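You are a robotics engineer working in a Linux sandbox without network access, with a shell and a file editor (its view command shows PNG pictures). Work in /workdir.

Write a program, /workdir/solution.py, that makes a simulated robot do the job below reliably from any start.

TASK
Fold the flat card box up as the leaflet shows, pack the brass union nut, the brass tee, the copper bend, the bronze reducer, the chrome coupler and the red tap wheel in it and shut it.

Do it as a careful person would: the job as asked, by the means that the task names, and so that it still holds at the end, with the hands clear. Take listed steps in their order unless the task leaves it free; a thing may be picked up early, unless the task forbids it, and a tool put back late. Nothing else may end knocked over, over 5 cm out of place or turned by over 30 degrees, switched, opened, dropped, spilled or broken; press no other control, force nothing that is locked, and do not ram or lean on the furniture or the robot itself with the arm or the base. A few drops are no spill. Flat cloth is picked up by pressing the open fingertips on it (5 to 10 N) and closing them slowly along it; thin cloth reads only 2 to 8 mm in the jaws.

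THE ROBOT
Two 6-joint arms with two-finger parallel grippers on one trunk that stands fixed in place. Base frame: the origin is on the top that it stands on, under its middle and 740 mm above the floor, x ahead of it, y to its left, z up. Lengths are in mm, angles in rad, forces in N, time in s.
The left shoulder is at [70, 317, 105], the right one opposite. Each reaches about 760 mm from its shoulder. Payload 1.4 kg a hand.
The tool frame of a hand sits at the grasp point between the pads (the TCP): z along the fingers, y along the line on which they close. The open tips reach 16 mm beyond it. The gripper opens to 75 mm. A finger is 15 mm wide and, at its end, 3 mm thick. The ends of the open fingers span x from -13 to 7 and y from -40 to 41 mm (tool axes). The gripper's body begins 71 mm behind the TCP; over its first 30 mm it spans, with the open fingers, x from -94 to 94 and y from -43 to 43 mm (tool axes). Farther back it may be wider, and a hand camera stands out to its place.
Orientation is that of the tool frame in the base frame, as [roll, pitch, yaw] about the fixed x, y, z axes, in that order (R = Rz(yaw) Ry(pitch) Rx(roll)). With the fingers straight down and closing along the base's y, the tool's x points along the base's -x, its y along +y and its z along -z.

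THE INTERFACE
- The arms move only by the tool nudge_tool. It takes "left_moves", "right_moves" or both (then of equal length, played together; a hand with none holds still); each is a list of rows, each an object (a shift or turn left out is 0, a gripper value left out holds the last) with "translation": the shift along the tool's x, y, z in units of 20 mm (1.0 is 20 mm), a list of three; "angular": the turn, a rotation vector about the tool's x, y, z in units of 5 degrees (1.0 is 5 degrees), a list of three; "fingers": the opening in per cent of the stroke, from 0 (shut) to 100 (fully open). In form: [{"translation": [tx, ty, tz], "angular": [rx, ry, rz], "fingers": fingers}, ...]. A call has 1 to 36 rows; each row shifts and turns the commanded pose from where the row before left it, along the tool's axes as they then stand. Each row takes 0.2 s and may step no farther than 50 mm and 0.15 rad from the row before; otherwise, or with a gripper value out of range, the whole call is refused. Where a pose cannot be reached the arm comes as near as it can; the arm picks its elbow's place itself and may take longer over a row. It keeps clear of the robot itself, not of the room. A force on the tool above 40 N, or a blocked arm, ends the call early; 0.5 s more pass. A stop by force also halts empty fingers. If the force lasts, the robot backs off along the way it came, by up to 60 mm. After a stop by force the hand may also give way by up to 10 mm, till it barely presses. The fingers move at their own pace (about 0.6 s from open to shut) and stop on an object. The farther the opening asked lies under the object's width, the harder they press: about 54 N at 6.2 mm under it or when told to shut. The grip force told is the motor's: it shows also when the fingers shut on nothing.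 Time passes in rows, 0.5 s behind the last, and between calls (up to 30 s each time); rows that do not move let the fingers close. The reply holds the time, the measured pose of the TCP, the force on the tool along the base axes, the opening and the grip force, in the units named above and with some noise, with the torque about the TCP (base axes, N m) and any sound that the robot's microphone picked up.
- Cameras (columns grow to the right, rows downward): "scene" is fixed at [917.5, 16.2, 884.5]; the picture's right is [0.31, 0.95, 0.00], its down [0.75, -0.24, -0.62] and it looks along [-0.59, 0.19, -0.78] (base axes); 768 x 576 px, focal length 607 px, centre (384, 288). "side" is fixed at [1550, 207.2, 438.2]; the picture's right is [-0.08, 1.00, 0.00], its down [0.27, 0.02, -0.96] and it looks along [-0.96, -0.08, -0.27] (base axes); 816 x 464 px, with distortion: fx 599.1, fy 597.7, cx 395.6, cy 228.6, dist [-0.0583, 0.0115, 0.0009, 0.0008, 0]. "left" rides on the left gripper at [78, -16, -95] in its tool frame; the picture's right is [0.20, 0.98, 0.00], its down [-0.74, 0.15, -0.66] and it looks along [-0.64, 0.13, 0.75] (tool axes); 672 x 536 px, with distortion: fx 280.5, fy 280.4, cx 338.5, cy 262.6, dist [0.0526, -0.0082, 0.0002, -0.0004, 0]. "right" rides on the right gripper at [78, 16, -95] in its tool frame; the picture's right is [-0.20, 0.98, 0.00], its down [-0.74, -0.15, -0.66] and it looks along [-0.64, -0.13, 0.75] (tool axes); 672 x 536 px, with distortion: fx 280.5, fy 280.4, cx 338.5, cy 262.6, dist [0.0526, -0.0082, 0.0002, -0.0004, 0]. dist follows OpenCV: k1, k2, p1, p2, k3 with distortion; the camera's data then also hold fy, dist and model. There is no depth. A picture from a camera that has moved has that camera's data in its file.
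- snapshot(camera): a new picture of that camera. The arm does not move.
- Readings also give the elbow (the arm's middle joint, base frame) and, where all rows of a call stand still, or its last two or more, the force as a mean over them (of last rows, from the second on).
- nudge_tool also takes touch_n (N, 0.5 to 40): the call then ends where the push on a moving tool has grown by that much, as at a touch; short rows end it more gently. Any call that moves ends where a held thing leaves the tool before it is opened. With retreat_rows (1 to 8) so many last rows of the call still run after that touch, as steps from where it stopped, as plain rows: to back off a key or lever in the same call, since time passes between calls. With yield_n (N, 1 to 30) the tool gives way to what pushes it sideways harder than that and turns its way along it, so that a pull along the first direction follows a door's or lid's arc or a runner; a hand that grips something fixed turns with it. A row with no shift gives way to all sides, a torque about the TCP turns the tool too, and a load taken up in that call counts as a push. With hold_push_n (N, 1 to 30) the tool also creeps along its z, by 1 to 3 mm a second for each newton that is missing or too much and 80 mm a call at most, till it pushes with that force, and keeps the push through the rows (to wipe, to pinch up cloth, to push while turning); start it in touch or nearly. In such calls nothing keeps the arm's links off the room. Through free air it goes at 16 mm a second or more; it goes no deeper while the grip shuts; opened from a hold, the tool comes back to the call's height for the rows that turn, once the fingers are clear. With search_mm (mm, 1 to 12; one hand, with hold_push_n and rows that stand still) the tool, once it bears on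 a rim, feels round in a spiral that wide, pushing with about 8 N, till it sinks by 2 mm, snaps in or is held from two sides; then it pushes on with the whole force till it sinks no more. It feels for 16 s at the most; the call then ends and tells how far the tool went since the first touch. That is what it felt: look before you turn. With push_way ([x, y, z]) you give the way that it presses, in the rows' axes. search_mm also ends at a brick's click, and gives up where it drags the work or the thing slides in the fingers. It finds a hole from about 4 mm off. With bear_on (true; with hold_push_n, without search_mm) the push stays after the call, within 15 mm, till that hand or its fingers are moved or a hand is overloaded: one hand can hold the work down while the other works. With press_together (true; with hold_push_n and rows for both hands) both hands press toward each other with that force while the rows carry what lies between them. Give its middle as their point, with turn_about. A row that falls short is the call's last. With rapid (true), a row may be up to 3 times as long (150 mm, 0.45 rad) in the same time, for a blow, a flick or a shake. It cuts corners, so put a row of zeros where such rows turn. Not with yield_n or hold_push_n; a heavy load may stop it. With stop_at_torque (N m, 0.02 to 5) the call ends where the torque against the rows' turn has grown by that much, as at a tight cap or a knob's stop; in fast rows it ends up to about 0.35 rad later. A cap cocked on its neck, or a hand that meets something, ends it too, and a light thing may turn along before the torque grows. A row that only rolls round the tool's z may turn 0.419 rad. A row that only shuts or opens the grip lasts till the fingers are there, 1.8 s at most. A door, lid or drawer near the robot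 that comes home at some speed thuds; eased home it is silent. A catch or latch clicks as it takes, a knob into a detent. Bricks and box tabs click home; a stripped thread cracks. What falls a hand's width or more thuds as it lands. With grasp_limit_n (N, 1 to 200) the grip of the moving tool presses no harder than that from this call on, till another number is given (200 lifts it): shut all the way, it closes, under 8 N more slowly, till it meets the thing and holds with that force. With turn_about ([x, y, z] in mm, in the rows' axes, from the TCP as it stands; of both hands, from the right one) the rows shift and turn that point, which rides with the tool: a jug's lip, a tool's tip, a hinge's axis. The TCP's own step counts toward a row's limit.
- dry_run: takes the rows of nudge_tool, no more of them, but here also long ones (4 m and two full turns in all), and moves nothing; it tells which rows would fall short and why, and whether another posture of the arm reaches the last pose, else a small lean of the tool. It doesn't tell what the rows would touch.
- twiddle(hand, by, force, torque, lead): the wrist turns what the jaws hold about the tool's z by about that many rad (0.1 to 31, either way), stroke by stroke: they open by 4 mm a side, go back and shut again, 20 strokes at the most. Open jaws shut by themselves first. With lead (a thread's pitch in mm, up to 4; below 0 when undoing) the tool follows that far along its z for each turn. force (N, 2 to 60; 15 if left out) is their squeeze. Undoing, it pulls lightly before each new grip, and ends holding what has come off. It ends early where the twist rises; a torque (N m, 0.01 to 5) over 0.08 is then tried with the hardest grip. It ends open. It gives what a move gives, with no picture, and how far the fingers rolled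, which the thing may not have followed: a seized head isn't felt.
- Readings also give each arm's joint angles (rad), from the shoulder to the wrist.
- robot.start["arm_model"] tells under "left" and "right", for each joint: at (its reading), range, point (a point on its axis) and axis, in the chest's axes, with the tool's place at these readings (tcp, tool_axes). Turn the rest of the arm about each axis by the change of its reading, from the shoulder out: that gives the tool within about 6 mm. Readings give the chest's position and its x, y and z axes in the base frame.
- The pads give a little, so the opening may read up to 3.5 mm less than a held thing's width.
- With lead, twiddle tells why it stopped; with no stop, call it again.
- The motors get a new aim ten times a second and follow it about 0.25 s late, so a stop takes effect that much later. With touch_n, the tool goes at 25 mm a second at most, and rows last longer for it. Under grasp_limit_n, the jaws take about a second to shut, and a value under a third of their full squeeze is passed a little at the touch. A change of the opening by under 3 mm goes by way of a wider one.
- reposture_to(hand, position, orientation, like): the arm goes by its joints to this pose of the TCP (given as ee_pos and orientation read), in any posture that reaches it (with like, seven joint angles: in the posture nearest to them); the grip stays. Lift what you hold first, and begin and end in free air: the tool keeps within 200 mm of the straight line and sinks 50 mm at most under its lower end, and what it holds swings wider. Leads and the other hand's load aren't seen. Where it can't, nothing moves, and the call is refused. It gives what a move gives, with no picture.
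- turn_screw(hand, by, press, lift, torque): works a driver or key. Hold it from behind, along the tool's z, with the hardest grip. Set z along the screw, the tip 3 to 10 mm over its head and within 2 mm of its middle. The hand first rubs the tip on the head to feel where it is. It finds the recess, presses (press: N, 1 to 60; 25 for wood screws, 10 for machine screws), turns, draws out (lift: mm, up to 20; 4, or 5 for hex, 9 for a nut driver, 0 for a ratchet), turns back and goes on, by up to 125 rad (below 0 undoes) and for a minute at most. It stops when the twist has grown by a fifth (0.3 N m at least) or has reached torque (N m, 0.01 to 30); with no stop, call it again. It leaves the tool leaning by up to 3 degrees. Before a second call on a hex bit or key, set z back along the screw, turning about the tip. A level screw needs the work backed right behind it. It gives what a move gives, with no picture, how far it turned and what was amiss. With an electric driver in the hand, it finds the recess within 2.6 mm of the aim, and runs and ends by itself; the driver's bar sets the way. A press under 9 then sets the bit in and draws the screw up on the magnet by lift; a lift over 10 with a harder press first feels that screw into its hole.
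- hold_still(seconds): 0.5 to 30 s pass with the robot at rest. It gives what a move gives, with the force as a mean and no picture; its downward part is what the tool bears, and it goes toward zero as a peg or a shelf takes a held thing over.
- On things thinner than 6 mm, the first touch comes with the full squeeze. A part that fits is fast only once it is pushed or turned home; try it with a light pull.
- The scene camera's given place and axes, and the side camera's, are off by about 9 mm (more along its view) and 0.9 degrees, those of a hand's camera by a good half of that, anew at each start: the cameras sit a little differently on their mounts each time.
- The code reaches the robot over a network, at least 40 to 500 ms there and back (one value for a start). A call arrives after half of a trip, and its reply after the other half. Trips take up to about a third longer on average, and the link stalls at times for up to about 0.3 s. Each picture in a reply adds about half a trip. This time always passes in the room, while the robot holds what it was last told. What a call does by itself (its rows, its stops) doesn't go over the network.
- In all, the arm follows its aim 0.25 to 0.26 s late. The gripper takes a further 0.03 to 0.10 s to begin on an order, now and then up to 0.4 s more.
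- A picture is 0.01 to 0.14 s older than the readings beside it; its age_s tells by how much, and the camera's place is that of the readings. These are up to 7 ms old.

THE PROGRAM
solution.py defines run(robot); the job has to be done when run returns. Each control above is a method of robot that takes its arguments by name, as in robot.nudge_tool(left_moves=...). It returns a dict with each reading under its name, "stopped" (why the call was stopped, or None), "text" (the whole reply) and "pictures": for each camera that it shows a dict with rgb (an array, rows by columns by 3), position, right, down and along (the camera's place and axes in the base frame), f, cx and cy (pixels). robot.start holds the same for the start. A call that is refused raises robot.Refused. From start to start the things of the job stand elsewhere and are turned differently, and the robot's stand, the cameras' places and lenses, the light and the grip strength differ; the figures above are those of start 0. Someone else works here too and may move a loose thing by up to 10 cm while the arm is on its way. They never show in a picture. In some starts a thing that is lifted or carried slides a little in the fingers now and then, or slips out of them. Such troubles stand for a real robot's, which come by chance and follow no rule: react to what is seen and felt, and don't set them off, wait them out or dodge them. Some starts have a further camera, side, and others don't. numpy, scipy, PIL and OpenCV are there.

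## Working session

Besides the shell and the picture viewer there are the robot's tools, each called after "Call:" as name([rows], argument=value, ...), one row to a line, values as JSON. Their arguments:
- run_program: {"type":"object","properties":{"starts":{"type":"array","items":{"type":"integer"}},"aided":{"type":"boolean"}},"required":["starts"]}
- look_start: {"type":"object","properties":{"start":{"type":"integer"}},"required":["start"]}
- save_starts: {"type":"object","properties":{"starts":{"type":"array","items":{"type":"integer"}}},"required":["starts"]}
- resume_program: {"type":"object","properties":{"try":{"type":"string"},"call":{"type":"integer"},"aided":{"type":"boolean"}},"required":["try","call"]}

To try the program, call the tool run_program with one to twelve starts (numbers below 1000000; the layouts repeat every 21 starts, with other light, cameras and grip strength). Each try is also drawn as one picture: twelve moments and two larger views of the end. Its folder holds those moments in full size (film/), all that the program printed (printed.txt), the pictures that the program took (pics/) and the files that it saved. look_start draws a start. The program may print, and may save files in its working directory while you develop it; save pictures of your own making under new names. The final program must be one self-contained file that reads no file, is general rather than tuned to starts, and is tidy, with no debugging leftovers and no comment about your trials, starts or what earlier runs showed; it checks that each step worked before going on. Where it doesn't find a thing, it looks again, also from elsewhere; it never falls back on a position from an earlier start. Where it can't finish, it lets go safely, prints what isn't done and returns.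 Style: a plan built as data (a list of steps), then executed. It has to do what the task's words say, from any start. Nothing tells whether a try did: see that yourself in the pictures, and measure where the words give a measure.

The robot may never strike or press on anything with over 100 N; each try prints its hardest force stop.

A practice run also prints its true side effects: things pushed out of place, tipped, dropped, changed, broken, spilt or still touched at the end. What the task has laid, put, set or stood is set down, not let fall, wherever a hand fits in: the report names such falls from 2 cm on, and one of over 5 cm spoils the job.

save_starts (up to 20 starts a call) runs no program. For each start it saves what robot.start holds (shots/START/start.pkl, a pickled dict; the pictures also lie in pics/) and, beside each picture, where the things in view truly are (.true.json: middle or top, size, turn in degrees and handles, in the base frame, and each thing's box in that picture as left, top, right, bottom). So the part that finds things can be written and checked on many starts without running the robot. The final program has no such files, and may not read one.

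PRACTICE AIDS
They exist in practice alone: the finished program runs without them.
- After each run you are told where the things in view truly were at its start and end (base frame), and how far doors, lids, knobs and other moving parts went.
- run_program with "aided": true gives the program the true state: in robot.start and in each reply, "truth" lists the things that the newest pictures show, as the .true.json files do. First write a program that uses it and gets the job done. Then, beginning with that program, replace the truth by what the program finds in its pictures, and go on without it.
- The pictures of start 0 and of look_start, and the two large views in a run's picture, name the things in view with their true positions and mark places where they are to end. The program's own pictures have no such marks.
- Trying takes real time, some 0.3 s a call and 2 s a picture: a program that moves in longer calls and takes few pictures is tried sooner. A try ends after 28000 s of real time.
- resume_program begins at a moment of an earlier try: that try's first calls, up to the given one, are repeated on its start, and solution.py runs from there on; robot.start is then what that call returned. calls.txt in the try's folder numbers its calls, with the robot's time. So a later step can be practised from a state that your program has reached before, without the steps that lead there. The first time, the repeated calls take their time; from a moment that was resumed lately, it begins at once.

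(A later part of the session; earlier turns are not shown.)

```bash
cd /workdir; cat src/a_core.py src/b_box.py src/c_sight.py
```

```text
"""Fold a flat mailer box, pack six fittings in it and shut it.

Lengths are in mm, forces in N and angles in degrees, except for joint angles.
The pose of a hand is that of the point between the very ends of its fingers.
The box frame lies under the middle of the box's floor: x to its right, y to its lid, z up.
The table frame lies on the table's edge: x along it, y inward.
"""
import math
import re
from collections import namedtuple
from contextlib import suppress
from itertools import combinations, product
from operator import itemgetter

import cv2
import numpy as np
from numpy.linalg import inv, norm
from scipy.optimize import least_squares
from scipy.spatial.distance import cdist
from scipy.spatial.transform import Rotation

HANDS = ("left", "right")
OTHER = {"left": "right", "right": "left"}
UP = np.array([0, 0, 1.0])


class Failed(Exception):
    """A step did not work."""


# ---------------------------------------------------------------- geometry

def sin(degrees):
    return np.sin(np.radians(degrees))


def cos(degrees):
    return np.cos(np.radians(degrees))


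def unit(v):
    v = np.asarray(v, float)
    return v / np.maximum(norm(v, axis=-1, keepdims=True), 1e-9)


def compass(way):
    return np.array([cos(way), sin(way), 0.0])


def bearing(v):
    return math.degrees(math.atan2(v[1], v[0]))


def wrap(angle, period=360):
    return (angle + period / 2) % period - period / 2


def rotation(vector):
    return cv2.Rodrigues(np.asarray(vector, float))[0]


def rotation_vector(R):
    w = np.array([R[2, 1] - R[1, 2], R[0, 2] - R[2, 0], R[1, 0] - R[0, 1]]) / 2
    c = (np.trace(R) - 1) / 2
    if norm(w) < 1e-6:
        return w if c > 0 else cv2.Rodrigues(np.ascontiguousarray(R))[0].ravel()
    return unit(w) * math.atan2(norm(w), c)


def turn(axis, degrees):
    return rotation(np.eye(3)["xyz".index(axis)] * math.radians(degrees))


def pose(position=(0, 0, 0), R=np.eye(3)):
    T = np.eye(4)
    T[:3, :3], T[:3, 3] = R, position
    return T


def shift(x=0, y=0, z=0):
    return pose([x, y, z])


def planar(x, y, yaw):
    return pose([x, y, 0], turn("z", yaw))


def yaw_of(T):
    return bearing(T[:3, 0])


def about(point, R):
    return pose(np.asarray(point) - R @ point, R)


def small_motion(x):
    """The pose for a shift in mm and a rotation vector in degrees."""
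    return pose(x[:3], rotation(np.radians(x[3:])))


def apply(T, points):
    return np.asarray(points, float) @ T[:3, :3].T + T[:3, 3]


def blend(A, B, t):
    R = rotation(rotation_vector(B[:3, :3] @ A[:3, :3].T) * t) @ A[:3, :3]
    return pose(A[:3, 3] * (1 - t) + B[:3, 3] * t, R)


def strides(A, B, step, angle):
    """How many strides of that length and that angle (rad) lie between two poses."""
    return max(norm(A[:3, 3] - B[:3, 3]) / step, norm(rotation_vector(A[:3, :3].T @ B[:3, :3])) / angle)


def upright(heading, pitch=0):
    """Fingers down, the camera looking along heading, the tips ahead of the wrist by pitch."""
    return turn("z", heading) @ turn("y", -pitch) @ np.diag([-1.0, 1, -1])


def leaning(heading, way, amount):
    """As upright, but with the fingers pointing toward the compass direction way by amount."""
    return rotation(math.radians(amount) * compass(way - 90)) @ upright(heading)


def pointing(z, x):
    """The fingers point along z, and the camera's side faces x as nearly as it can."""
    z = unit(z)
    x = unit(x - z * np.dot(x, z))
    return np.c_[x, np.cross(z, x), z]


# ---------------------------------------------------------------- the arms

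TIP = shift(z=16)
JOINTS = [0, 1, 3, 4, 5, 6]
STIFFNESS = np.array([80, 80, 80, 10, 10, 10.0])                # N m per rad
STICTION = np.radians([0.36, 0.8, 0.8, 0.5, 0.4, 0.45])         # how far a joint trails its aim
LINK_MASS = np.array([1.4, 1.0, 0.45, 0.4, 0.7])
FINGER_BALLS = np.array([(-2, 2, -3, 7), (-5, 3, -13, 11), (-11, 5, -26, 16), (-20, 7, -44, 25), (-30, 9, -64, 34.0)])
HAND_BALLS = np.array([(x, y, -95, 36.0) for x in (-20, -70) for y in (-20, 20)]
                      + [(-44, 0, -140, 36), (-44, 0, -190, 38)])

# An arm's errors: joint offsets, sag per N m of weight, its foot's shift and tilt, its camera's shift and turn.
ERROR_MEAN = np.r_[np.zeros(6), 0, 0.08, 0.3, 0.45, 0.8, 0.4, np.zeros(11)]
ERROR_SPREAD = np.r_[[2.5] * 6, 0.01, 0.08, 0.2, 0.3, 0.5, 0.5, 8, 8, 4, 0.4, 0.4, 3, 3, 6, [0.5] * 3]


def reading(reply, hand):
    roll, pitch, yaw = np.degrees(reply[hand + "_orientation"])
    return pose(reply[hand + "_ee_pos"], turn("z", yaw) @ turn("y", pitch) @ turn("x", roll))


def camera_pose(picture):
    u, _, v = np.linalg.svd(np.array([picture["right"], picture["down"], picture["along"]], float).T)
    return pose(picture["position"], u @ v)


class Arm:
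    """Kinematics of one arm, its measured errors, and what its soft joints were last told."""

    def __init__(self, name, start):
        model, chest = start["arm_model"][name], np.array(start["chest position"])
        self.name = name
        self.zero = np.array(model["at"])[JOINTS]
        self.axes = unit(np.array(model["axis"])[JOINTS])
        self.points = np.array(model["point"])[JOINTS] + chest
        self.limits = np.array(model["range"])[JOINTS]
        u, _, v = np.linalg.svd(np.array(model["tool_axes"]).T)
        self.tool = pose(np.array(model["tcp"]) + chest, u @ v)
        self.mount = inv(reading(start, name) @ TIP) @ camera_pose(start["pictures"][name])
        self.foot = self.points[0] * [1, 1, 0]
        self.errors = ERROR_MEAN.copy()
        self.told = self.tool.copy()
        self.goal, self.push, self.drag = self.zero.copy(), np.zeros(3), np.zeros(6)

    def chain(self, q):
        """The TCP as the motors reckon it, and the joints' axes and places."""
        T, axes, points = np.eye(4), np.empty((6, 3)), np.empty((6, 3))
        for i, angle in enumerate(q - self.zero):
            axes[i], points[i] = T[:3, :3] @ self.axes[i], apply(T, self.points[i])
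            T = T @ about(self.points[i], rotation(self.axes[i] * angle))
        return T @ self.tool, axes, points

    def weight_torque(self, q):
        T, axes, p = self.chain(q)
        centres = np.vstack([(p[1:4] + p[2:5]) / 2, p[5], apply(T, [-40, 0, -90])])
        borne = LINK_MASS * (np.arange(1, 6) >= np.arange(6)[:, None])
        lever = ((centres - p[:, None]) * borne[..., None]).sum(1)
        return 9.81e-3 * (lever[:, 0] * axes[:, 1] - lever[:, 1] * axes[:, 0])

    def true_chain(self, q, errors=None):
        e = self.errors if errors is None else errors
        T, axes, points = self.chain(q + np.radians(e[:6] + e[6:12] * self.weight_torque(q)))
        return small_motion(np.r_[e[12:17], 0]) @ T @ TIP, axes, points + e[12:15]

    def tip(self, q, errors=None):
        return self.true_chain(q, errors)[0]

    def true_mount(self, errors=None):
        return self.mount @ small_motion((self.errors if errors is None else errors)[17:])

    def balls(self, q, width):
        """Balls (x, y, z, radius) that cover the arm and its hand; the last one is the camera."""
        T, axes, p = self.true_chain(q)
        finger = FINGER_BALLS + [0, width / 2, 0, 0]
        hand = np.vstack([finger, finger * [1, -1, 1, 1], HAND_BALLS, [*self.mount[:3, 3] - [0, 0, 8], 24]])
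        hand[:, :3] = apply(T, hand[:, :3])
        forearm = p[3] + 0.97 * rotation(0.24 * axes[2]) @ (p[2] - p[3])
        motor = axes[4] if self.name == "left" else -axes[4]
        links = np.vstack([np.linspace(p[0], p[1], 2), np.linspace(p[1], p[2], 7),
                           np.linspace(forearm, p[3], 7), np.linspace(p[3], p[4], 2), p[4] + 55 * motor])
        return np.vstack([np.c_[links, np.full(len(links), 38)], hand])

    def ideal_joints(self, T):
        wrist = apply(T, [-44, 0, -182.2]) - self.points[0]
        azimuth = math.atan2(wrist[1], wrist[0])
        R = rotation([0, 0, -azimuth]) @ T[:3, :3]
        pitch, side = math.atan2(R[0, 2], R[2, 2]) % (2 * np.pi), math.asin(np.clip(R[1, 2], -1, 1))
        x = math.hypot(wrist[0], wrist[1]) - 20 - 74 * math.sin(pitch)
        z = wrist[2] - 40.9 - 74 * math.cos(pitch)
        upper, lower = 264, 252.3
        bend = math.acos(np.clip((x * x + z * z - upper ** 2 - lower ** 2) / (2 * upper * lower), -1, 1))
        shoulder = math.atan2(x, z) - math.atan2(lower * math.sin(bend), upper + lower * math.cos(bend))
        elbow = bend + 0.2402
        R = rotation([side, 0, 0]) @ rotation([0, -pitch, 0]) @ R
        k = 1 if self.name == "right" else -1
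        return np.array([k * azimuth, shoulder, elbow, pitch - shoulder - elbow,
                         np.pi / 2 - k * side, k * math.atan2(R[1, 0], R[0, 0])])

    def solve(self, T):
        """Joints for a pose, and by how much they miss it; the hand tilts outward where it must."""
        low, high = self.limits[:, 0] + 0.03, self.limits[:, 1] - 0.03
        across = compass(bearing(T[:3, 3] - self.foot) - 90)
        for tilt in np.arange(0, 45, 0.5):
            aim = pose(T[:3, 3], rotation(across * math.radians(tilt)) @ T[:3, :3])
            q = self.ideal_joints(aim)
            if q[3] > high[3] + 0.15 or q[2] < 0.3:
                continue
            for _ in range(4):
                q = self.ideal_joints(aim @ inv(self.tip(q)) @ self.chain(q)[0] @ TIP)
            if q[3] <= high[3] - 0.02 and q[2] > 0.55:
                break
        q = np.clip(q, low, high)
        return q, strides(self.tip(q), T, 1, math.radians(1))

    def swing(self, start, end):
        """Even steps from one set of joints to another, each short enough for a row."""
        places = [self.chain(q)[0] for q in np.linspace(start, end, 5)]
        n = math.ceil(4 * max(strides(A, B, 42, 0.13) for A, B in zip(places, places[1:])))
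        return list(np.linspace(start, end, max(n, 1) + 1)[1:])

    def force_for(self, q, distance):
        """The push that would shift the free fingertips by that vector."""
        T, axes, points = self.true_chain(q)
        levers = np.cross(axes, T[:3, 3] - points)
        return np.linalg.solve(levers.T @ (levers / STIFFNESS[:, None]) / 1000, distance)

    def mind(self, q):
        """Where friction has left a free joint off its aim, pull it the way that it has to go."""
        if not self.push.any():
            self.drag = np.where(abs(self.goal - q) > STICTION / 2, np.sign(self.goal - q), self.drag)

    def row(self, q, push):
        """The row that brings the joints to q while the fingertips push with that force."""
        T, axes, points = self.true_chain(q)
        self.drag = np.clip(self.drag + (q - self.goal) / math.radians(0.15), -1, 1)
        self.goal, self.push = q, push
        torque = np.cross(axes, T[:3, 3] - points) @ push / 1000
        move = inv(self.told) @ self.chain(q + self.drag * STICTION + torque / STIFFNESS)[0]
        move = blend(np.eye(4), move, 1 / max(1, strides(np.eye(4), move, 49, 0.148)))
        self.told = self.told @ move
        return {"translation": (move[:3, 3] / 20).tolist(),
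                "angular": (np.degrees(rotation_vector(move[:3, :3])) / 5).tolist()}
# ---------------------------------------------------------------- the box

CARD = 3.0
Panel = namedtuple("Panel", "parent hinge axis outline")


def mirrored(outline):
    return [(-x, y) for x, y in outline[::-1]]


def whole(right_half):
    return right_half + mirrored(right_half)


def pair(name, parent, hinge, axis, outline):
    """A panel on the right and its mirror image on the left."""
    return {"right " + name: Panel(parent.replace("*", "right"), hinge, axis, outline),
            "left " + name: Panel(parent.replace("*", "left"), (-hinge[0], hinge[1]),
                                  (axis[0], -axis[1]), mirrored(outline))}


PANELS = {
    "floor": Panel(None, None, None, whole([(96.5, -69.2), (96.5, 68.9)])),
    **pair("side", "floor", (96.5, 0), (0, -1), [(96.5, -66.5), (141.6, -66.5), (141.6, 66.5), (96.5, 66.5)]),
    **pair("front ear", "* side", (0, -65.8), (-1, 0),
           [(99.8, -65.8), (99.8, -123.4), (129.5, -123.4), (139.4, -104), (139.4, -65.8)]),
    **pair("back ear", "* side", (0, 65.8), (1, 0),
           [(100, 65.8), (139.9, 65.8), (139.9, 100), (130, 118.8), (100, 118.8)]),
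    "front wall": Panel("floor", (0, -69.2), (-1, 0), whole([(97.5, -114.3), (97.5, -69.2)])),
    "wall top": Panel("front wall", (0, -114.3), (-1, 0), whole([(96.5, -121), (96.5, -114.3)])),
    "inner wall": Panel("wall top", (0, -121), (-1, 0), whole(
        [(36, -162.4), (36, -165.4), (70, -165.4), (70, -162.4), (90.5, -162.4), (93.5, -121)])),
    "back wall": Panel("floor", (0, 68.9), (1, 0), whole([(96.7, 68.9), (96.7, 113.9)])),
    "lid": Panel("back wall", (0, 113.9), (1, 0), whole([(91.8, 113.9), (91.8, 241.9)])),
    **pair("wing", "lid", (91.8, 0), (0, -1),
           [(91.8, 119), (98, 121), (109, 130), (122, 146), (129.5, 161), (129.5, 221), (93.5, 236), (91.8, 236)]),
    "flap": Panel("lid", (0, 241.9), (1, 0), whole([(87, 241.9), (77.5, 280)])),
}
SLOT = [(34.7, -63.9), (34.7, -59.5), (71.5, -59.5), (71.5, -63.9)]


def panel_poses(angles):
    """Where each panel lies in the box frame when the creases are folded by these angles."""
    poses = {}
    for name, panel in PANELS.items():
        poses[name] = np.eye(4)
        if panel.parent:
            R = rotation(math.radians(angles.get(name, 0)) * np.array([*panel.axis, 0.0]))
            poses[name] = poses[panel.parent] @ about([*panel.hinge, CARD / 2], R)
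    return poses


def carried_by(name):
    """A panel and all that hang on it."""
    return [name] + [n for child, p in PANELS.items() if p.parent == name for n in carried_by(child)]


def within(outline, points):
    a = np.array(outline, float)
    b = np.roll(a, -1, 0)
    x, y = points[:, :1], points[:, 1:2]
    spans = (a[:, 1] > y) != (b[:, 1] > y)
    slope = (b[:, 0] - a[:, 0]) / np.where(b[:, 1] == a[:, 1], 1, b[:, 1] - a[:, 1])
    return (spans & (x < a[:, 0] + (y - a[:, 1]) * slope)).sum(1) % 2 == 1


def rim_of(name, spacing=4):
    """Points along a panel's rim, the way along it with the card on the left, and the crease each lies on."""
    points, along = [], []
    for outline in [PANELS[name].outline] + ([SLOT, mirrored(SLOT)] if name == "floor" else []):
        for a, b in zip(np.array(outline), np.roll(outline, -1, 0)):
            n = int(norm(b - a) / spacing + 0.3)
            points += [[*(a + (b - a) * (i + 0.5) / n), CARD / 2] for i in range(n)]
            along += [unit([*(b - a), 0])] * n
    points, along = np.array(points), np.array(along)
    crease = np.full(len(points), "", object)
    for other, panel in PANELS.items():
        if name == panel.parent or other == PANELS[name].parent:
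            crease[within(panel.outline, points + np.cross(along, UP))] = other if name == panel.parent else name
    return points, along, crease


RIMS = {name: rim_of(name) for name in PANELS}


def card_points(angles):
    """Points all over the card, in the box frame."""
    return np.vstack([apply(T, RIMS[name][0][::3] * k + RIMS[name][0].mean(0) * (1 - k))
                      for name, T in panel_poses(angles).items() for k in ((1, 0.7, 0.4) if name == "lid" else (1,))])


def behind_card(points, eye, poses):
    """Which points the panels at these poses hide from the eye."""
    hidden = np.zeros(len(points), bool)
    for name, T in poses.items():
        local = apply(inv(T), np.vstack([eye, points])) - [0, 0, CARD / 2]
        a, b = local[0], local[1:]
        beyond = np.flatnonzero(b[:, 2] * np.sign(a[2]) < -0.5)
        crossing = a + (b[beyond] - a) * (a[2] / (a[2] - b[beyond, 2:]))
        hidden[beyond] |= within(PANELS[name].outline, crossing)
    return hidden


def visible_edges(view, frame, angles, panels=PANELS):
    """Those panels' edges that the view shows: points, ways along them, and which lie level on top."""
    poses, eye = panel_poses(angles), apply(inv(frame), view.pose[:3, 3])
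    found = []
    for name in panels:
        points, along, crease = RIMS[name]
        T = poses[name]
        face = apply(T, points + UP * math.copysign(CARD / 2, apply(inv(T), eye)[2] - CARD / 2))
        keep = np.array([not c or c in panels and abs(angles.get(c, 0)) > 35 for c in crease])
        keep &= ~behind_card(face, eye, {n: P for n, P in poses.items() if n != name})
        found.append((face[keep], along[keep] @ T[:3, :3].T, (crease[keep] == "") & (T[2, 2] > 0.95)))
    points, along, level = (np.concatenate(part) for part in zip(*found))
    keep = view.shows(apply(frame, points))
    return points[keep], along[keep], level[keep]
# ---------------------------------------------------------------- seeing the box

class View:
    """A picture, the pose of its camera, and balls that cover the robot at that moment."""

    def __init__(self, picture, camera, balls):
        self.pose, self.balls = camera, balls
        self.rgb = np.asarray(picture["rgb"], np.float32)
        self.focal = np.array([picture["f"], picture.get("fy", picture["f"])])
        self.centre = np.array([picture["cx"], picture["cy"]])
        self.lens = picture.get("dist", np.zeros(5))
        self.cardness = np.log(np.maximum(self.rgb @ np.float32([0.5, 0.5, -0.5]), 0) + 20)
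        self.warmth = cv2.GaussianBlur(np.log((self.rgb[..., 0] + 8) / (self.rgb[..., 2] + 8)), (0, 0), 1)
        self.slopes = {}

    def pixels(self, points, camera=None):
        camera = self.pose if camera is None else camera
        c = (points - camera[:3, 3]) @ camera[:3, :3]
        depth = np.maximum(c[..., 2], 1e-3)
        x, y = c[..., 0] / depth, c[..., 1] / depth
        k1, k2, p1, p2, k3 = self.lens
        r = np.minimum(x * x + y * y, 3)
        bent = [x * k + 2 * p1 * x * y + p2 * (r + 2 * x * x), y * k + 2 * p2 * x * y + p1 * (r + 2 * y * y)]
        return np.stack(bent, -1) * self.focal + self.centre

    def shows(self, points):
        pixels = self.pixels(points)
        framed = ((pixels > 3) & (pixels < np.array(self.rgb.shape[1::-1]) - 4)).all(-1)
        rays, centres = points - self.pose[:3, 3], self.balls[:, :3] - self.pose[:3, 3]
        length = norm(rays, axis=-1, keepdims=True)
        onward = (rays / length) @ centres.T
        nearest = np.clip(onward, 0, length)
        miss = (centres ** 2).sum(1) - 2 * nearest * onward + nearest ** 2
        return framed & (miss > self.balls[:, 3] ** 2).all(-1)

    def slope(self, blur):
        """The gradient of cardness, scaled so that a step reads alike at every blur."""
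        if blur not in self.slopes:
            smooth = cv2.GaussianBlur(self.cardness, (0, 0), blur)
            self.slopes[blur] = np.dstack(np.gradient(smooth)[::-1]) * np.float32(2.5 * math.hypot(blur, 1))
        return self.slopes[blur]

    def edge_response(self, points, along, level, tolerance):
        """From -1 to 1: how well the picture shows an edge within so many mm of each point."""
        scale = self.focal[0] / np.median(norm(points[0] - self.pose[:3, 3], axis=-1))
        at = self.pixels(points)
        way = unit(self.pixels(points + along) - at)
        g = sample(self.slope(2 ** max(round(math.log2(tolerance * scale)), 0)), at)
        inward = g[..., 0] * way[..., 1] - g[..., 1] * way[..., 0]
        return (np.where(level, inward, abs(inward)) - abs((g * way).sum(-1))) / (norm(g, axis=-1) + 0.2)


def sample(image, pixels):
    return cv2.remap(image, pixels.astype(np.float32), None, cv2.INTER_LINEAR)


def grid(*axes):
    return np.stack(np.meshgrid(*axes, indexing="ij"), -1).reshape(-1, len(axes))


def placed(points, moves):
    """The points once for each move (x, y, yaw)."""
    c, s = cos(moves[:, 2:]), sin(moves[:, 2:])
    x, y, z = points.T
    return np.stack([c * x - s * y + moves[:, :1], s * x + c * y + moves[:, 1:2], z + 0 * c], -1)


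def find_box(views, frame, angles, reach, twist, panels=PANELS, finest=0.4):
    """The box frame near the given one that fits the views best, and how well it fits (0 to 1)."""
    step, quality = max(reach / 8, 2.0), 0
    while step >= finest:
        turns = max(math.ceil(twist / step * 3), 1)
        shifts = np.arange(-reach, reach + 0.01, step)
        moves = grid(shifts, shifts, np.linspace(-twist, twist, 2 * turns + 1))
        score, count = np.zeros(len(moves)), 0
        for view in views:
            points, along, level = visible_edges(view, frame, angles, panels)
            if len(points) < 20:
                continue
            every = slice(None, None, max(int(step / 3), 1))
            points, along, level = points[every], along[every], level[every]
            count += len(points)
            for i in range(0, len(moves), 2000):
                part = moves[i:i + 2000]
                score[i:i + 2000] += view.edge_response(
                    apply(frame, placed(points, part)), placed(along, part * [0, 0, 1]) @ frame[:3, :3].T,
                    level, step * 0.6).sum(1)
        if not count:
            return frame, 0
        frame, quality = frame @ planar(*moves[score.argmax()]), score.max() / count
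        reach, twist, step = step * 1.5, step / 2, step / 2
    return frame, quality


def search_box(view, centre, angles):
    """As find_box, for a box that may be turned any way and lie far from that point."""
    guesses = [find_box([view], planar(*centre[:2], yaw), angles, 150, 15, finest=8) for yaw in range(0, 360, 30)]
    guesses.sort(key=lambda guess: -guess[1])
    return max((find_box([view], frame, angles, 16, 4) for frame, _ in guesses[:3]), key=lambda guess: guess[1])


def find_angle(views, frame, angles, name, likely):
    """The angle of a crease that fits the views best, and how well it fits (0 to 1)."""
    trials, scores, counts = np.arange(0, 131, 2.0), [], []
    slack = 2.4 if name in carried_by("back wall") else 1.2
    for angle in trials:
        response = []
        for view in views:
            points, along, level = visible_edges(view, frame, {**angles, name: angle}, carried_by(name))
            if len(points):
                near = apply(frame, points + slack * np.vstack([np.eye(3), -np.eye(3), np.zeros(3)])[:, None])
                response += [*view.edge_response(near, along @ frame[:3, :3].T, level, 0.6 * slack).max(0)]
        scores.append(np.sum(response))
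        counts.append(len(response))
    scores, counts = np.array(scores), np.array(counts)
    usual = np.median(scores / np.maximum(counts, 1))
    best = np.argmax((scores - usual * counts) / np.sqrt(counts + 10) + 1.2 * np.exp(-((trials - likely) / 14) ** 2))
    return trials[best], scores[best] / (counts[best] + 5)


def rough_camera(view, frame):
    """Where the camera stood, seen from the flat blank, by ever narrower rounds of random trials."""
    eye = apply(inv(frame), view.pose[:3, 3])
    points, along, level = (part[::2] for part in visible_edges(view, frame, {}))
    random, mean, spread = np.random.default_rng(0), np.zeros(6), np.diag([15, 15, 6, 2.5, 2.5, 3.0]) ** 2
    for tolerance in np.geomspace(9, 1.2, 12):
        moves = random.multivariate_normal(mean, spread, 1200)
        turns = Rotation.from_rotvec(moves[:, 3:], degrees=True).as_matrix().transpose(0, 2, 1)
        moved = (points - eye) @ turns + eye + moves[:, None, :3]
        score = view.edge_response(apply(frame, moved), along @ turns @ frame[:3, :3].T, level, tolerance).mean(1)
        best = moves[np.argsort(-score)[:50]]
        mean, spread = best.mean(0), np.cov(best.T) * 1.5
    return inv(frame @ shift(*mean[:3]) @ about(eye, rotation(np.radians(mean[3:])))) @ view.pose


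def find_camera(view, frame):
    """As rough_camera, but to a fraction of a pixel; None if the blank does not show as it should."""
    if len(visible_edges(view, frame, {})[0]) < 80:
        return None
    camera = rough_camera(view, frame)
    points, along, _ = visible_edges(view, view.pose @ inv(camera), {})
    brightness = cv2.GaussianBlur(view.rgb[..., :2].mean(2) + 25, (0, 0), 0.7)
    for reach in (6, 4, 3, 3):
        at = view.pixels(points, camera)
        outward = unit(view.pixels(points + along, camera) - at)[:, ::-1] * [-1, 1]
        offsets = np.arange(-reach - 1, reach + 1.1, 0.5)
        profile = sample(brightness, at[:, None] + outward[:, None] * offsets[:, None])
        fall = (profile[:, :-2] - profile[:, 2:]) / (profile.max(1, keepdims=True) + 1)
        k = fall[:, 1:-1].argmax(1) + 1
        a, b, c = (fall[np.arange(len(k)), k + i] for i in (-1, 0, 1))
        edge = at + outward * (offsets[k + 1] + np.clip((a - c) / (a - 2 * b + c - 1e-9) / 4, -0.5, 0.5))[:, None]

        def misses(x):
            return ((view.pixels(points, camera @ small_motion(x)) - edge) * outward).sum(1)[b > 0.05]

        x = least_squares(lambda x: np.r_[misses(x), x * 0.05], np.zeros(6), loss="cauchy", f_scale=reach / 6).x
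        fitting = (abs(misses(x)) < 1).sum()
        camera = camera @ small_motion(x)
    return camera if fitting > max(60, 0.6 * len(points)) else None


FINGERTIPS = np.array([(6, -39.5, 0), (6, 39.5, 0)])


def find_fingertips(arm, views):
    """The pixels of the two open fingertips, which stay dark while the card passes behind them."""
    cardness = np.max([cv2.GaussianBlur(np.exp(view.cardness), (0, 0), 0.7) for view in views], 0)
    tips = []
    for x, y in views[0].pixels(FINGERTIPS, arm.mount).astype(int):
        window = cardness[y - 40:y + 50, x - 40:x + 40]
        threshold = (np.median(window[:30]) + np.percentile(window[-15:], 10)) / 2
        _, labels, stats, _ = cv2.connectedComponentsWithStats((window < threshold).astype(np.uint8))
        finger = 1 + stats[1:, cv2.CC_STAT_AREA].argmax()
        top = stats[finger, cv2.CC_STAT_TOP]
        tips.append([x - 40 + np.nonzero(labels[top:top + 2] == finger)[1].mean(), y - 40.5 + top])
    return np.array(tips)


Sighting = namedtuple("Sighting", "hand joints view camera placement")


def fit_arms(arms, sightings, placements):
    """Both arms' errors and the blank's placements that fit the sightings best, and each sighting's miss."""
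    views = {hand: [s.view for s in sightings if s.hand == hand] for hand in HANDS}
    tips = {hand: find_fingertips(arms[hand], views[hand]) for hand in HANDS}
    sightings = [s for s in sightings if s.camera is not None]

    def unpack(x):
        errors = dict(zip(HANDS, ERROR_MEAN + x[:46].reshape(2, -1) * ERROR_SPREAD))
        return errors, [T @ planar(*move) for T, move in zip(placements, x[46:].reshape(-1, 3))]

    def misses(errors, frames):
        for s in sightings:
            arm, e = arms[s.hand], errors[s.hand]
            miss = inv(arm.tip(s.joints, e)) @ frames[s.placement] @ s.camera @ inv(arm.true_mount(e))
            yield np.r_[miss[:3, 3], np.degrees(rotation_vector(miss[:3, :3])) * 2.5]

    def residuals(x):
        errors, frames = unpack(x)
        off = [views[h][0].pixels(FINGERTIPS, arms[h].true_mount(errors[h])) - tips[h] for h in HANDS]
        return np.r_[np.ravel(list(misses(errors, frames))) / 0.7, np.ravel(off) / 1.5, x[:46], x[46:] / 100]

    errors, frames = unpack(least_squares(residuals, np.zeros(46 + 3 * len(placements)), method="lm", ftol=1e-3).x)
    return errors, frames, [norm(miss) for miss in misses(errors, frames)]


def find_table(views, centre, foot):
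    """The table frame, from the line ahead where the warm wood ends; its origin lies abreast of foot."""
    way, distance = 0, 200
    for ways, distances, gap in ((np.arange(-100, 101, 2.0), np.arange(-200, 160, 4.0), 9),
                                 (np.arange(-3, 3.1, 0.2), np.arange(-12, 12.1, 0.5), 2.5)):
        lines = grid(way + ways, distance + distances)
        outward = np.c_[cos(lines[:, 0]), sin(lines[:, 0])]
        moves = np.c_[centre[:2] + lines[:, 1:] * outward, lines[:, 0]]
        spots = [placed(grid([side], np.linspace(-280, 280, 24), [0]), moves) for side in (-gap, gap)]
        score = np.zeros(len(lines))
        for view in views:
            shown = view.shows(spots[0]) & view.shows(spots[1])
            step = np.subtract(*(sample(view.warmth, view.pixels(p)) for p in spots))
            above = outward @ (view.pose[:2, 3] - centre[:2]) < lines[:, 1]
            score += (np.clip(step, -0.15, 0.15) * shown).sum(1) * above
        way, distance = lines[score.argmax()]
    if score.max() < 1:
        raise Failed("the table's edge is not to be seen")
    table = planar(*(centre + distance * compass(way))[:2], way + 90)
    return table @ shift(x=apply(inv(table), foot)[0])
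```

```bash
cd /workdir; cat src/d_fittings.py src/k_pack.py src/l_shut.py src/y_plan.py
```

```text
# ---------------------------------------------------------------- seeing the fittings

# Hues: the range of red's share in its warmth. Balls of that radius about the cores make up its shape.
# Grasps: the direction of closing, the width there, and the place (x, y).
Fitting = namedtuple("Fitting", "hues cores radius grasps")


def ring(hues, width, height):
    cores = [(width / 2 - 4) * compass(way) + z * UP for way in range(0, 360, 15) for z in (4 - height / 2, 0, height / 2 - 4)]
    return Fitting(hues, np.array(cores), 4.5, [(way, width, 0, 0) for way in range(0, 180, 15)])


def pipes(hues, ends, grasps):
    return Fitting(hues, np.vstack([np.linspace([*a, 0], [*b, 0], 10) for a, b in ends]), 8.5, grasps)


BRASS = (-0.3, 0.26)
FITTINGS = {
    "brass union nut": ring(BRASS, 34, 15),
    "brass tee": pipes(BRASS, [((-16, -6), (16, -6)), ((0, -6), (0, 9))], [(90, 31, 0, 0), (0, 44, 0, -3)]),
    "copper bend": pipes((0.45, 0.6), [((-9, -9), (11, -9)), ((-9, -9), (-9, 11))], [(0, 36, 0, -5), (90, 36, -5, 0)]),
    "bronze reducer": ring((0.33, 0.42), 31, 20),
    "chrome coupler": pipes(None, [((-12, 0), (12, 0))], [(90, 22, 0, 0), (0, 38, 0, 0)]),
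    "red tap wheel": ring((0.7, 1.05), 38, 15),
}
PIXEL = 1.5             # of a top view
MID_HEIGHT = 12.5
PATCH = grid(*[np.arange(-24, 25) * PIXEL] * 2, [0])


def looks_like(rgb, seen, hues):
    """How much each pixel of a top view looks like metal or paint of those hues, from 0 to 1; chrome has none."""
    def ramp(value, low, high):
        return np.float32(np.clip((value - low) / (high - low), 0, 1))

    def blurred(image, mm):
        return cv2.GaussianBlur(image, (0, 0), mm / PIXEL)

    red, green, blue = np.log(rgb + 8).transpose(2, 0, 1)
    warmth = red - blue
    if hues:
        hue = (red - green) / np.maximum(warmth, 0.1)
        likeness = ramp(warmth, 0.1, 0.9) * ramp(abs(hue - np.clip(hue, *hues)), 0.14, 0)
        return seen * ramp(likeness, min(np.median(likeness[seen]), 0.7), 0.9)
    wood = np.clip(np.percentile(warmth[seen], 70), 0.36, 0.65)
    grey = ramp(warmth - wood, -0.13, -0.27)
    # On the grey tray chrome shows by its glints, on wood and card as a lone grey spot.
    share = blurred(grey, 27)
    tray = blurred(grey * green, 27) / (share + 1e-6)
    glints = ramp(blurred(grey * abs(green - blurred(green, 2.5)), 3), 0.02, 0.06) * ramp(blurred(green, 3) - tray, -0.15, 0.1)
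    lone = ramp(share, 0.26, 0.18) * ramp(green - np.median(green[seen]), -0.8, -0.3)
    return seen * grey * np.maximum(glints * ramp(blurred(grey, 4), 0.55, 0.8), lone)


def stencil(cores, radius, ray):
    """A kernel that gives the mean over a shape, as it shows along that ray, less the mean around it."""
    across = np.eye(3) - np.outer(ray, ray)
    beyond = cdist(PATCH @ across, cores @ across).min(1).reshape(49, 49) - radius
    on, around = beyond < 0, (beyond > 2) & (beyond < 8)
    return np.float32(on / on.sum() - around / around.sum())


def matches(fitting, likeness, corner, eye):
    """The best few (score, x, y, yaw) of a fitting in a top view that begins at corner and is seen from eye."""
    blobs = cv2.GaussianBlur(likeness, (0, 0), 6) - cv2.GaussianBlur(likeness, (0, 0), 14)
    padded = np.pad(likeness, 32)
    for _ in range(4):
        i, j = np.unravel_index(blobs.argmax(), blobs.shape)
        cv2.circle(blobs, (int(j), int(i)), 20, -1, -1)
        place = corner + PIXEL * np.array([i, j, 0])
        yaws = range(0, 360, 6) if len(fitting.grasps) < 3 else [0]
        kernels = (stencil(fitting.cores @ turn("z", -yaw), fitting.radius, unit(place - eye)) for yaw in yaws)
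        score = np.array([cv2.matchTemplate(padded[i:i + 65, j:j + 65], kernel, cv2.TM_CCORR) for kernel in kernels])
        k, *offset = np.unravel_index(score.argmax(), score.shape)
        yield score.max(), *(place[:2] + PIXEL * (np.array(offset) - 8)), yaws[k]


def find_fittings(view, frame, half, free):
    """The poses and scores of the fittings within half (x, y) of a level frame's origin, at points that are free."""
    axes = [np.arange(-h, h, PIXEL) for h in half]
    points = apply(frame, grid(*axes, [MID_HEIGHT]))
    seen = (view.shows(points) & free(points)).reshape(len(axes[0]), -1)
    if not seen.any():
        return {}
    rgb = sample(view.rgb, view.pixels(points).reshape(*seen.shape, 2))
    corner, eye = np.array([-half[0], -half[1], MID_HEIGHT]), apply(inv(frame), view.pose[:3, 3])
    options = [[None] + [(name, *match) for match in matches(fitting, looks_like(rgb, seen, fitting.hues), corner, eye)
                         if match[0] > 0.28] for name, fitting in FITTINGS.items()]
    choices = ([option for option in choice if option] for choice in product(*options))
    apart = (c for c in choices if all(math.dist(a[2:4], b[2:4]) > 22 for a, b in combinations(c, 2)))
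    best = max(apart, key=lambda choice: sum(option[1] ** 2 for option in choice))
    return {name: (frame @ planar(*place), score) for name, score, *place in best}
# ---------------------------------------------------------------- packing

SLOTS = [(-52, 33), (0, 33), (52, 33), (-52, -13), (0, -13), (52, -13), (-26, -25), (26, -25)]
OVER_THE_BOX = pose([0, 25, 95], upright(-90, 10))
BESIDE_THE_BOX = pose([155, 5, 66], upright(-60, 20))
SEARCH_SPOTS = [(280, 150), (130, 110), (420, 170), (280, 60), (200, 260)]      # in the table frame


def note_fittings(rig, view, frame, half):
    """Note where the fittings lie that a view shows about a frame."""
    eye, poses = apply(inv(rig.box), view.pose[:3, 3]), panel_poses(rig.angles)

    def free(points):
        return (apply(inv(rig.table), points)[:, 1] > 5) & ~behind_card(apply(inv(rig.box), points), eye, poses)

    for name, (place, score) in find_fittings(view, frame, half, free).items():
        if score > 0.33:
            rig.fittings[name] = place


def in_the_box(rig, name):
    return name in rig.fittings and (abs((inv(rig.box) @ rig.fittings[name])[:2, 3]) < [90, 62]).all()


def look_into_box(rig):
    rig.travel("left", OVER_THE_BOX, 62)
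    view = rig.view("left")
    locate(rig, [view])
    note_fittings(rig, view, rig.box, (96, 66))


def search_for(rig, name):
    """Look for a fitting from afar, then in the box, then over the table from close by."""
    note_fittings(rig, rig.view("scene"), rig.table @ shift(190, 185), (350, 185))
    if name not in rig.fittings:
        look_into_box(rig)
    for spot in SEARCH_SPOTS:
        if name in rig.fittings:
            return
        frame = rig.table @ shift(*spot)
        target = (inv(rig.box) @ frame)[:3, 3]
        rig.travel("left", looking_at(target, upright(bearing_from(rig, "left", target) + 15, 15), 110), 62)
        note_fittings(rig, rig.view("left"), frame, (150, 150))
    if name not in rig.fittings:
        raise Failed(f"the {name} is not to be seen")


def grasp_for(rig, name):
    """The best grasp of a fitting that the left hand reaches: its direction, the pose and the width."""
    arm, place = rig.arms["left"], inv(rig.box) @ rig.fittings[name]
    others = [[*T[:2, 3], MID_HEIGHT, 19] for other, T in rig.fittings.items() if other != name]
    reach, present = bearing_from(rig, "left", place[:3, 3]), bearing(rig.aim("left")[:3, 1]) - 90
    grasps = []
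    for way, width, x, y in FITTINGS[name].grasps:
        heading = reach + wrap(yaw_of(place) + way + 90 - reach, 180)
        for pitch in range(15, 50, 5):
            tip = pose(apply(place, [x, y, MID_HEIGHT]), upright(heading, pitch)) @ shift(4, 0, 6)
            tip[2, 3] = 7.5
            joints, misses = zip(*(arm.solve(rig.box @ shift(z=z) @ tip) for z in (0, 40)))
            if max(misses) < 1.5:
                room = gap(arm.balls(joints[0], width + 16), np.array(others)) if others else 9
                cost = pitch + 0.2 * abs(heading - reach - 15) + 0.1 * abs(wrap(heading - present)) + 0.3 * width
                cost += 4 * max(-room, 0) + 0.05 * rig.crowding("left", joints[:1], width + 16)
                grasps.append((cost + 30 * rig.missed.count((name, way)), way, tip, width))
                break
    if not grasps:
        raise Failed(f"the {name} is out of reach")
    return min(grasps, key=itemgetter(0))[1:]


def pick_up(rig, name):
    """Hover over a fitting till it shows where it is expected, then take it; False if it lies in the box."""
    for _ in range(6):
        if name not in rig.fittings:
            search_for(rig, name)
        if in_the_box(rig, name):
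            return False
        _, expected, width = grasp_for(rig, name)
        rig.travel("left", shift(z=72) @ expected, width + 16)
        note_fittings(rig, rig.view("left"), rig.fittings.pop(name), (135, 135))
        if name in rig.fittings:
            way, tip, width = grasp_for(rig, name)
            if strides(tip, expected, 15, 0.3) < 1:
                break
    else:
        raise Failed(f"the {name} does not stay in one place")
    rig.move(step=14, grip={"left": width + 16}, left=[shift(z=26) @ tip, tip])
    rig.grip("left", 0)
    del rig.fittings[name]
    if abs(rig.width("left") - width + 1) > 7:
        rig.missed.append((name, way))
        raise Failed(f"the {name} is not between the jaws")
    rig.carrying = True
    rig.move(step=15, left=shift(z=40) @ tip)
    return True


def pack(rig, name):
    if rig.holder:
        let_go_of_card(rig)
        park(rig, "right", 32)
    if not pick_up(rig, name):
        return
    width = rig.width("left")
    taken = np.array([(inv(rig.box) @ T)[:2, 3] for T in rig.fittings.values()] + [(999, 999)])
    slot = pose([*max(SLOTS, key=lambda slot: min(norm(taken - slot, axis=1).min(), 36)), 5.5], upright(-90, 17))
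    rig.move(step=35, angle=0.12, left=BESIDE_THE_BOX)
    keep_track(rig, ["left", "scene"])
    rig.move(step=35, angle=0.12, left=shift(z=61) @ slot)
    keep_track(rig, ["left"])
    if rig.width("left") < width / 2:
        raise Failed(f"the {name} has slipped out of the jaws")
    rig.move(step=14, left=[shift(z=55) @ slot, shift(z=14) @ slot, (slot, -UP)])
    rig.carrying = False
    rig.grip("left", rig.width("left") + 9)
    rig.move(step=20, left=shift(z=62) @ slot)
    rig.fittings[name] = rig.box @ slot


def packed(rig, name):
    """Whether a fitting shows in the box."""
    rig.fittings.pop(name, None)
    look_into_box(rig)
    return in_the_box(rig, name)
# ---------------------------------------------------------------- shutting the box

def shut_lid(rig):
    """The left hand swings the lid over and presses it; the right steadies the front and tucks the flap in."""
    opening = 19
    R_left, R_right = leaning(0, -90, 30), leaning(0, 90, 45)
    lower_jaw, upper_jaw = rays(-90, 30)[0], rays(90, 45)[0]

    def lid(angle):
        return panel_poses({"back wall": min(angle, 90), "lid": max(angle - 90, 0)})["lid"]

    def hooking(angle):
        R = leaning(0, -90, np.interp(angle, [0, 25], [52, 45]))
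        tip = apply(lid(angle), [0, 243, 0]) + np.interp(angle, [0, 25], [0, 20]) * R[:, 2] + [0, 3, 0]
        return pose(tip, R), np.array([0, -0.5, 0.3])

    def pushing(angle, forward=0, force=None):
        T = lid(angle)
        contact = apply(T, [0, 212, 0]) if angle > 55 else apply(T, [0, 243, 0]) + 20 * R_left[:, 2] - 5 * lower_jaw
        force = force or np.interp(angle, [25, 90, 100], [0.5, 2, 2.8])
        return pose(contact - np.interp(angle, [140, 170], [3.5, -3.5]) * lower_jaw, R_left), force * T[:3, 2] - [0, forward, 0]

    def tucking(angle, flap, force=0):
        T = panel_poses({"back wall": 90, "lid": angle - 90, "flap": flap})["flap"]
        return pose(apply(T, [0, 270, 0]) - (opening / 2 + 3) * upper_jaw, R_right), force * T[:3, 2]

    place_box(rig, FOR_SHUTTING)
    let_go_of_card(rig)
    steadying = pose([0, -70.7, 40] + 13 * upper_jaw, R_right)
    first = max(rig.angles["back wall"] - 8, 1)
    behind = shift(y=35) @ hooking(first)[0]
    rig.travel("left", shift(z=70) @ behind, 0)
    locate(rig, [rig.view(hand) for hand in HANDS])
    rig.move(left=behind)
    rig.travel("right", shift(0, -35, 8) @ steadying, 26)
    rig.move(step=10, right=steadying)
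    rig.move(step=12, left=[hooking(a) for a in (first, 8, 16, 25, 35) if a >= first] + [pushing(a) for a in (45, 55, 70, 80, 90)])
    rig.move(step=12, left=[pushing(a) for a in (100, 110, 120, 130, 135, 142)], right=(steadying, np.array([0, 1.5, 0])))
    over = tucking(142, 58)[0]
    rig.move(step=20, grip={"right": opening}, right=[shift(0, -42, 20) @ steadying, shift(0, -35, 12) @ over, shift(z=12) @ over])
    rig.move(step=6, left=[pushing(142), pushing(145, 1), pushing(149, 2)],
             right=[over, tucking(145, 75, 2.5), tucking(149, 92, 4.5)])
    rig.move(step=5, left=[pushing(154, 2.5), pushing(159, 2.5), pushing(162, 2.5, 3.5)],
             right=[tucking(154, 102, 5.5), tucking(159, 106, 6), tucking(162, 106, 6)])
    rig.move(step=3, left=pushing(171, 2.5, 5))
    rig.move(step=10, left=pushing(172, 1, 5), right=[steadying, shift(0, -30, 25) @ steadying])
    rig.move(step=3, left=pushing(180, 2, 9))
    rig.wait(4)
    rig.lift_off("left", 90)
# ---------------------------------------------------------------- the plan

Step = namedtuple("Step", "text action check")


def doing(function, *arguments):
    return lambda rig: function(rig, *arguments)


def showing(places, creases):
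    return doing(creases_stand, places, creases)


def side_steps(side):
    places = [side + " flank", side + " corner", "scene"]
    return [Step(f"raise the {side} side", doing(raise_side, side), showing(places, {side + " side": (68, 79, 110)}))]


def ear_steps(side):
    places = [side + " flank", side + " corner", "scene"]
    return [
        Step(f"fold in the {side} back ear", doing(fold_ear, side, 1),
             showing(places, {side + " side": (50, 68, 110), side + " back ear": (86, 98, 130)})),
        Step(f"fold in the {side} front ear", doing(fold_ear, side, -1),
             showing(places, {side + " side": (50, 68, 110), side + " front ear": (60, 80, 110)})),
        Step(f"set the {side} side upright", doing(straighten_side, side), showing(places, {side + " side": (70, 80, 110)})),
    ]


FRONT = ["left corner", "left flank", "scene"]
LID = ["left, scene", "by the lid", "right corner"]
PLAN = [
    Step("find the box", find_blank, lambda rig: True),
    Step("slide it to the table's edge", bring_to_edge, at_edge),
    Step("measure the arms against it", measure_arms, lambda rig: True),
    *side_steps("left"), *side_steps("right"), *ear_steps("right"), *ear_steps("left"),
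    Step("raise the front wall", raise_front, showing(FRONT, {"front wall": (33, 48, 75)})),
    Step("fold the wall's top over", crease_wall_top, showing(FRONT, {"front wall": (20, 42, 75), "wall top": (38, 52, 90)})),
    Step("fold the inner wall down", fold_inner_wall, inner_wall_down),
    Step("press its tabs into the slots", seat_tabs, front_locked),
    Step("raise the back wall and the lid", doing(lift_lid, (112, 229), 94), showing(LID, {"back wall": (24, 39, 50)})),
    Step("fold in the right wing", doing(crease_wing, "right"), showing(LID, {"back wall": (16, 29, 42), "right wing": (60, 78, 130)})),
    Step("fold in the left wing", doing(crease_wing, "left"), showing(LID, {"back wall": (16, 28, 42), "left wing": (60, 78, 130)})),
    Step("fold in the flap", crease_flap, showing(LID, {"back wall": (0, 16, 40), "flap": (44, 58, 85)})),
    Step("set the right wing upright", doing(press_wing, "right"), showing(LID, {"back wall": (0, 7, 40), "right wing": (86, 93, 130)})),
    Step("set the left wing upright", doing(press_wing, "left"), showing(LID, {"back wall": (0, 6, 40), "left wing": (86, 93, 130)})),
    Step("raise the lid again", doing(lift_lid, (70, 243), 82), showing(LID, {"back wall": (18, 28, 44)})),
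    *[Step(f"pack the {name}", doing(pack, name), doing(packed, name)) for name in FITTINGS],
    Step("shut the lid", shut_lid, showing(LID, {"back wall": (80, 89, 100), "lid": (84, 91, 105)})),
]
```

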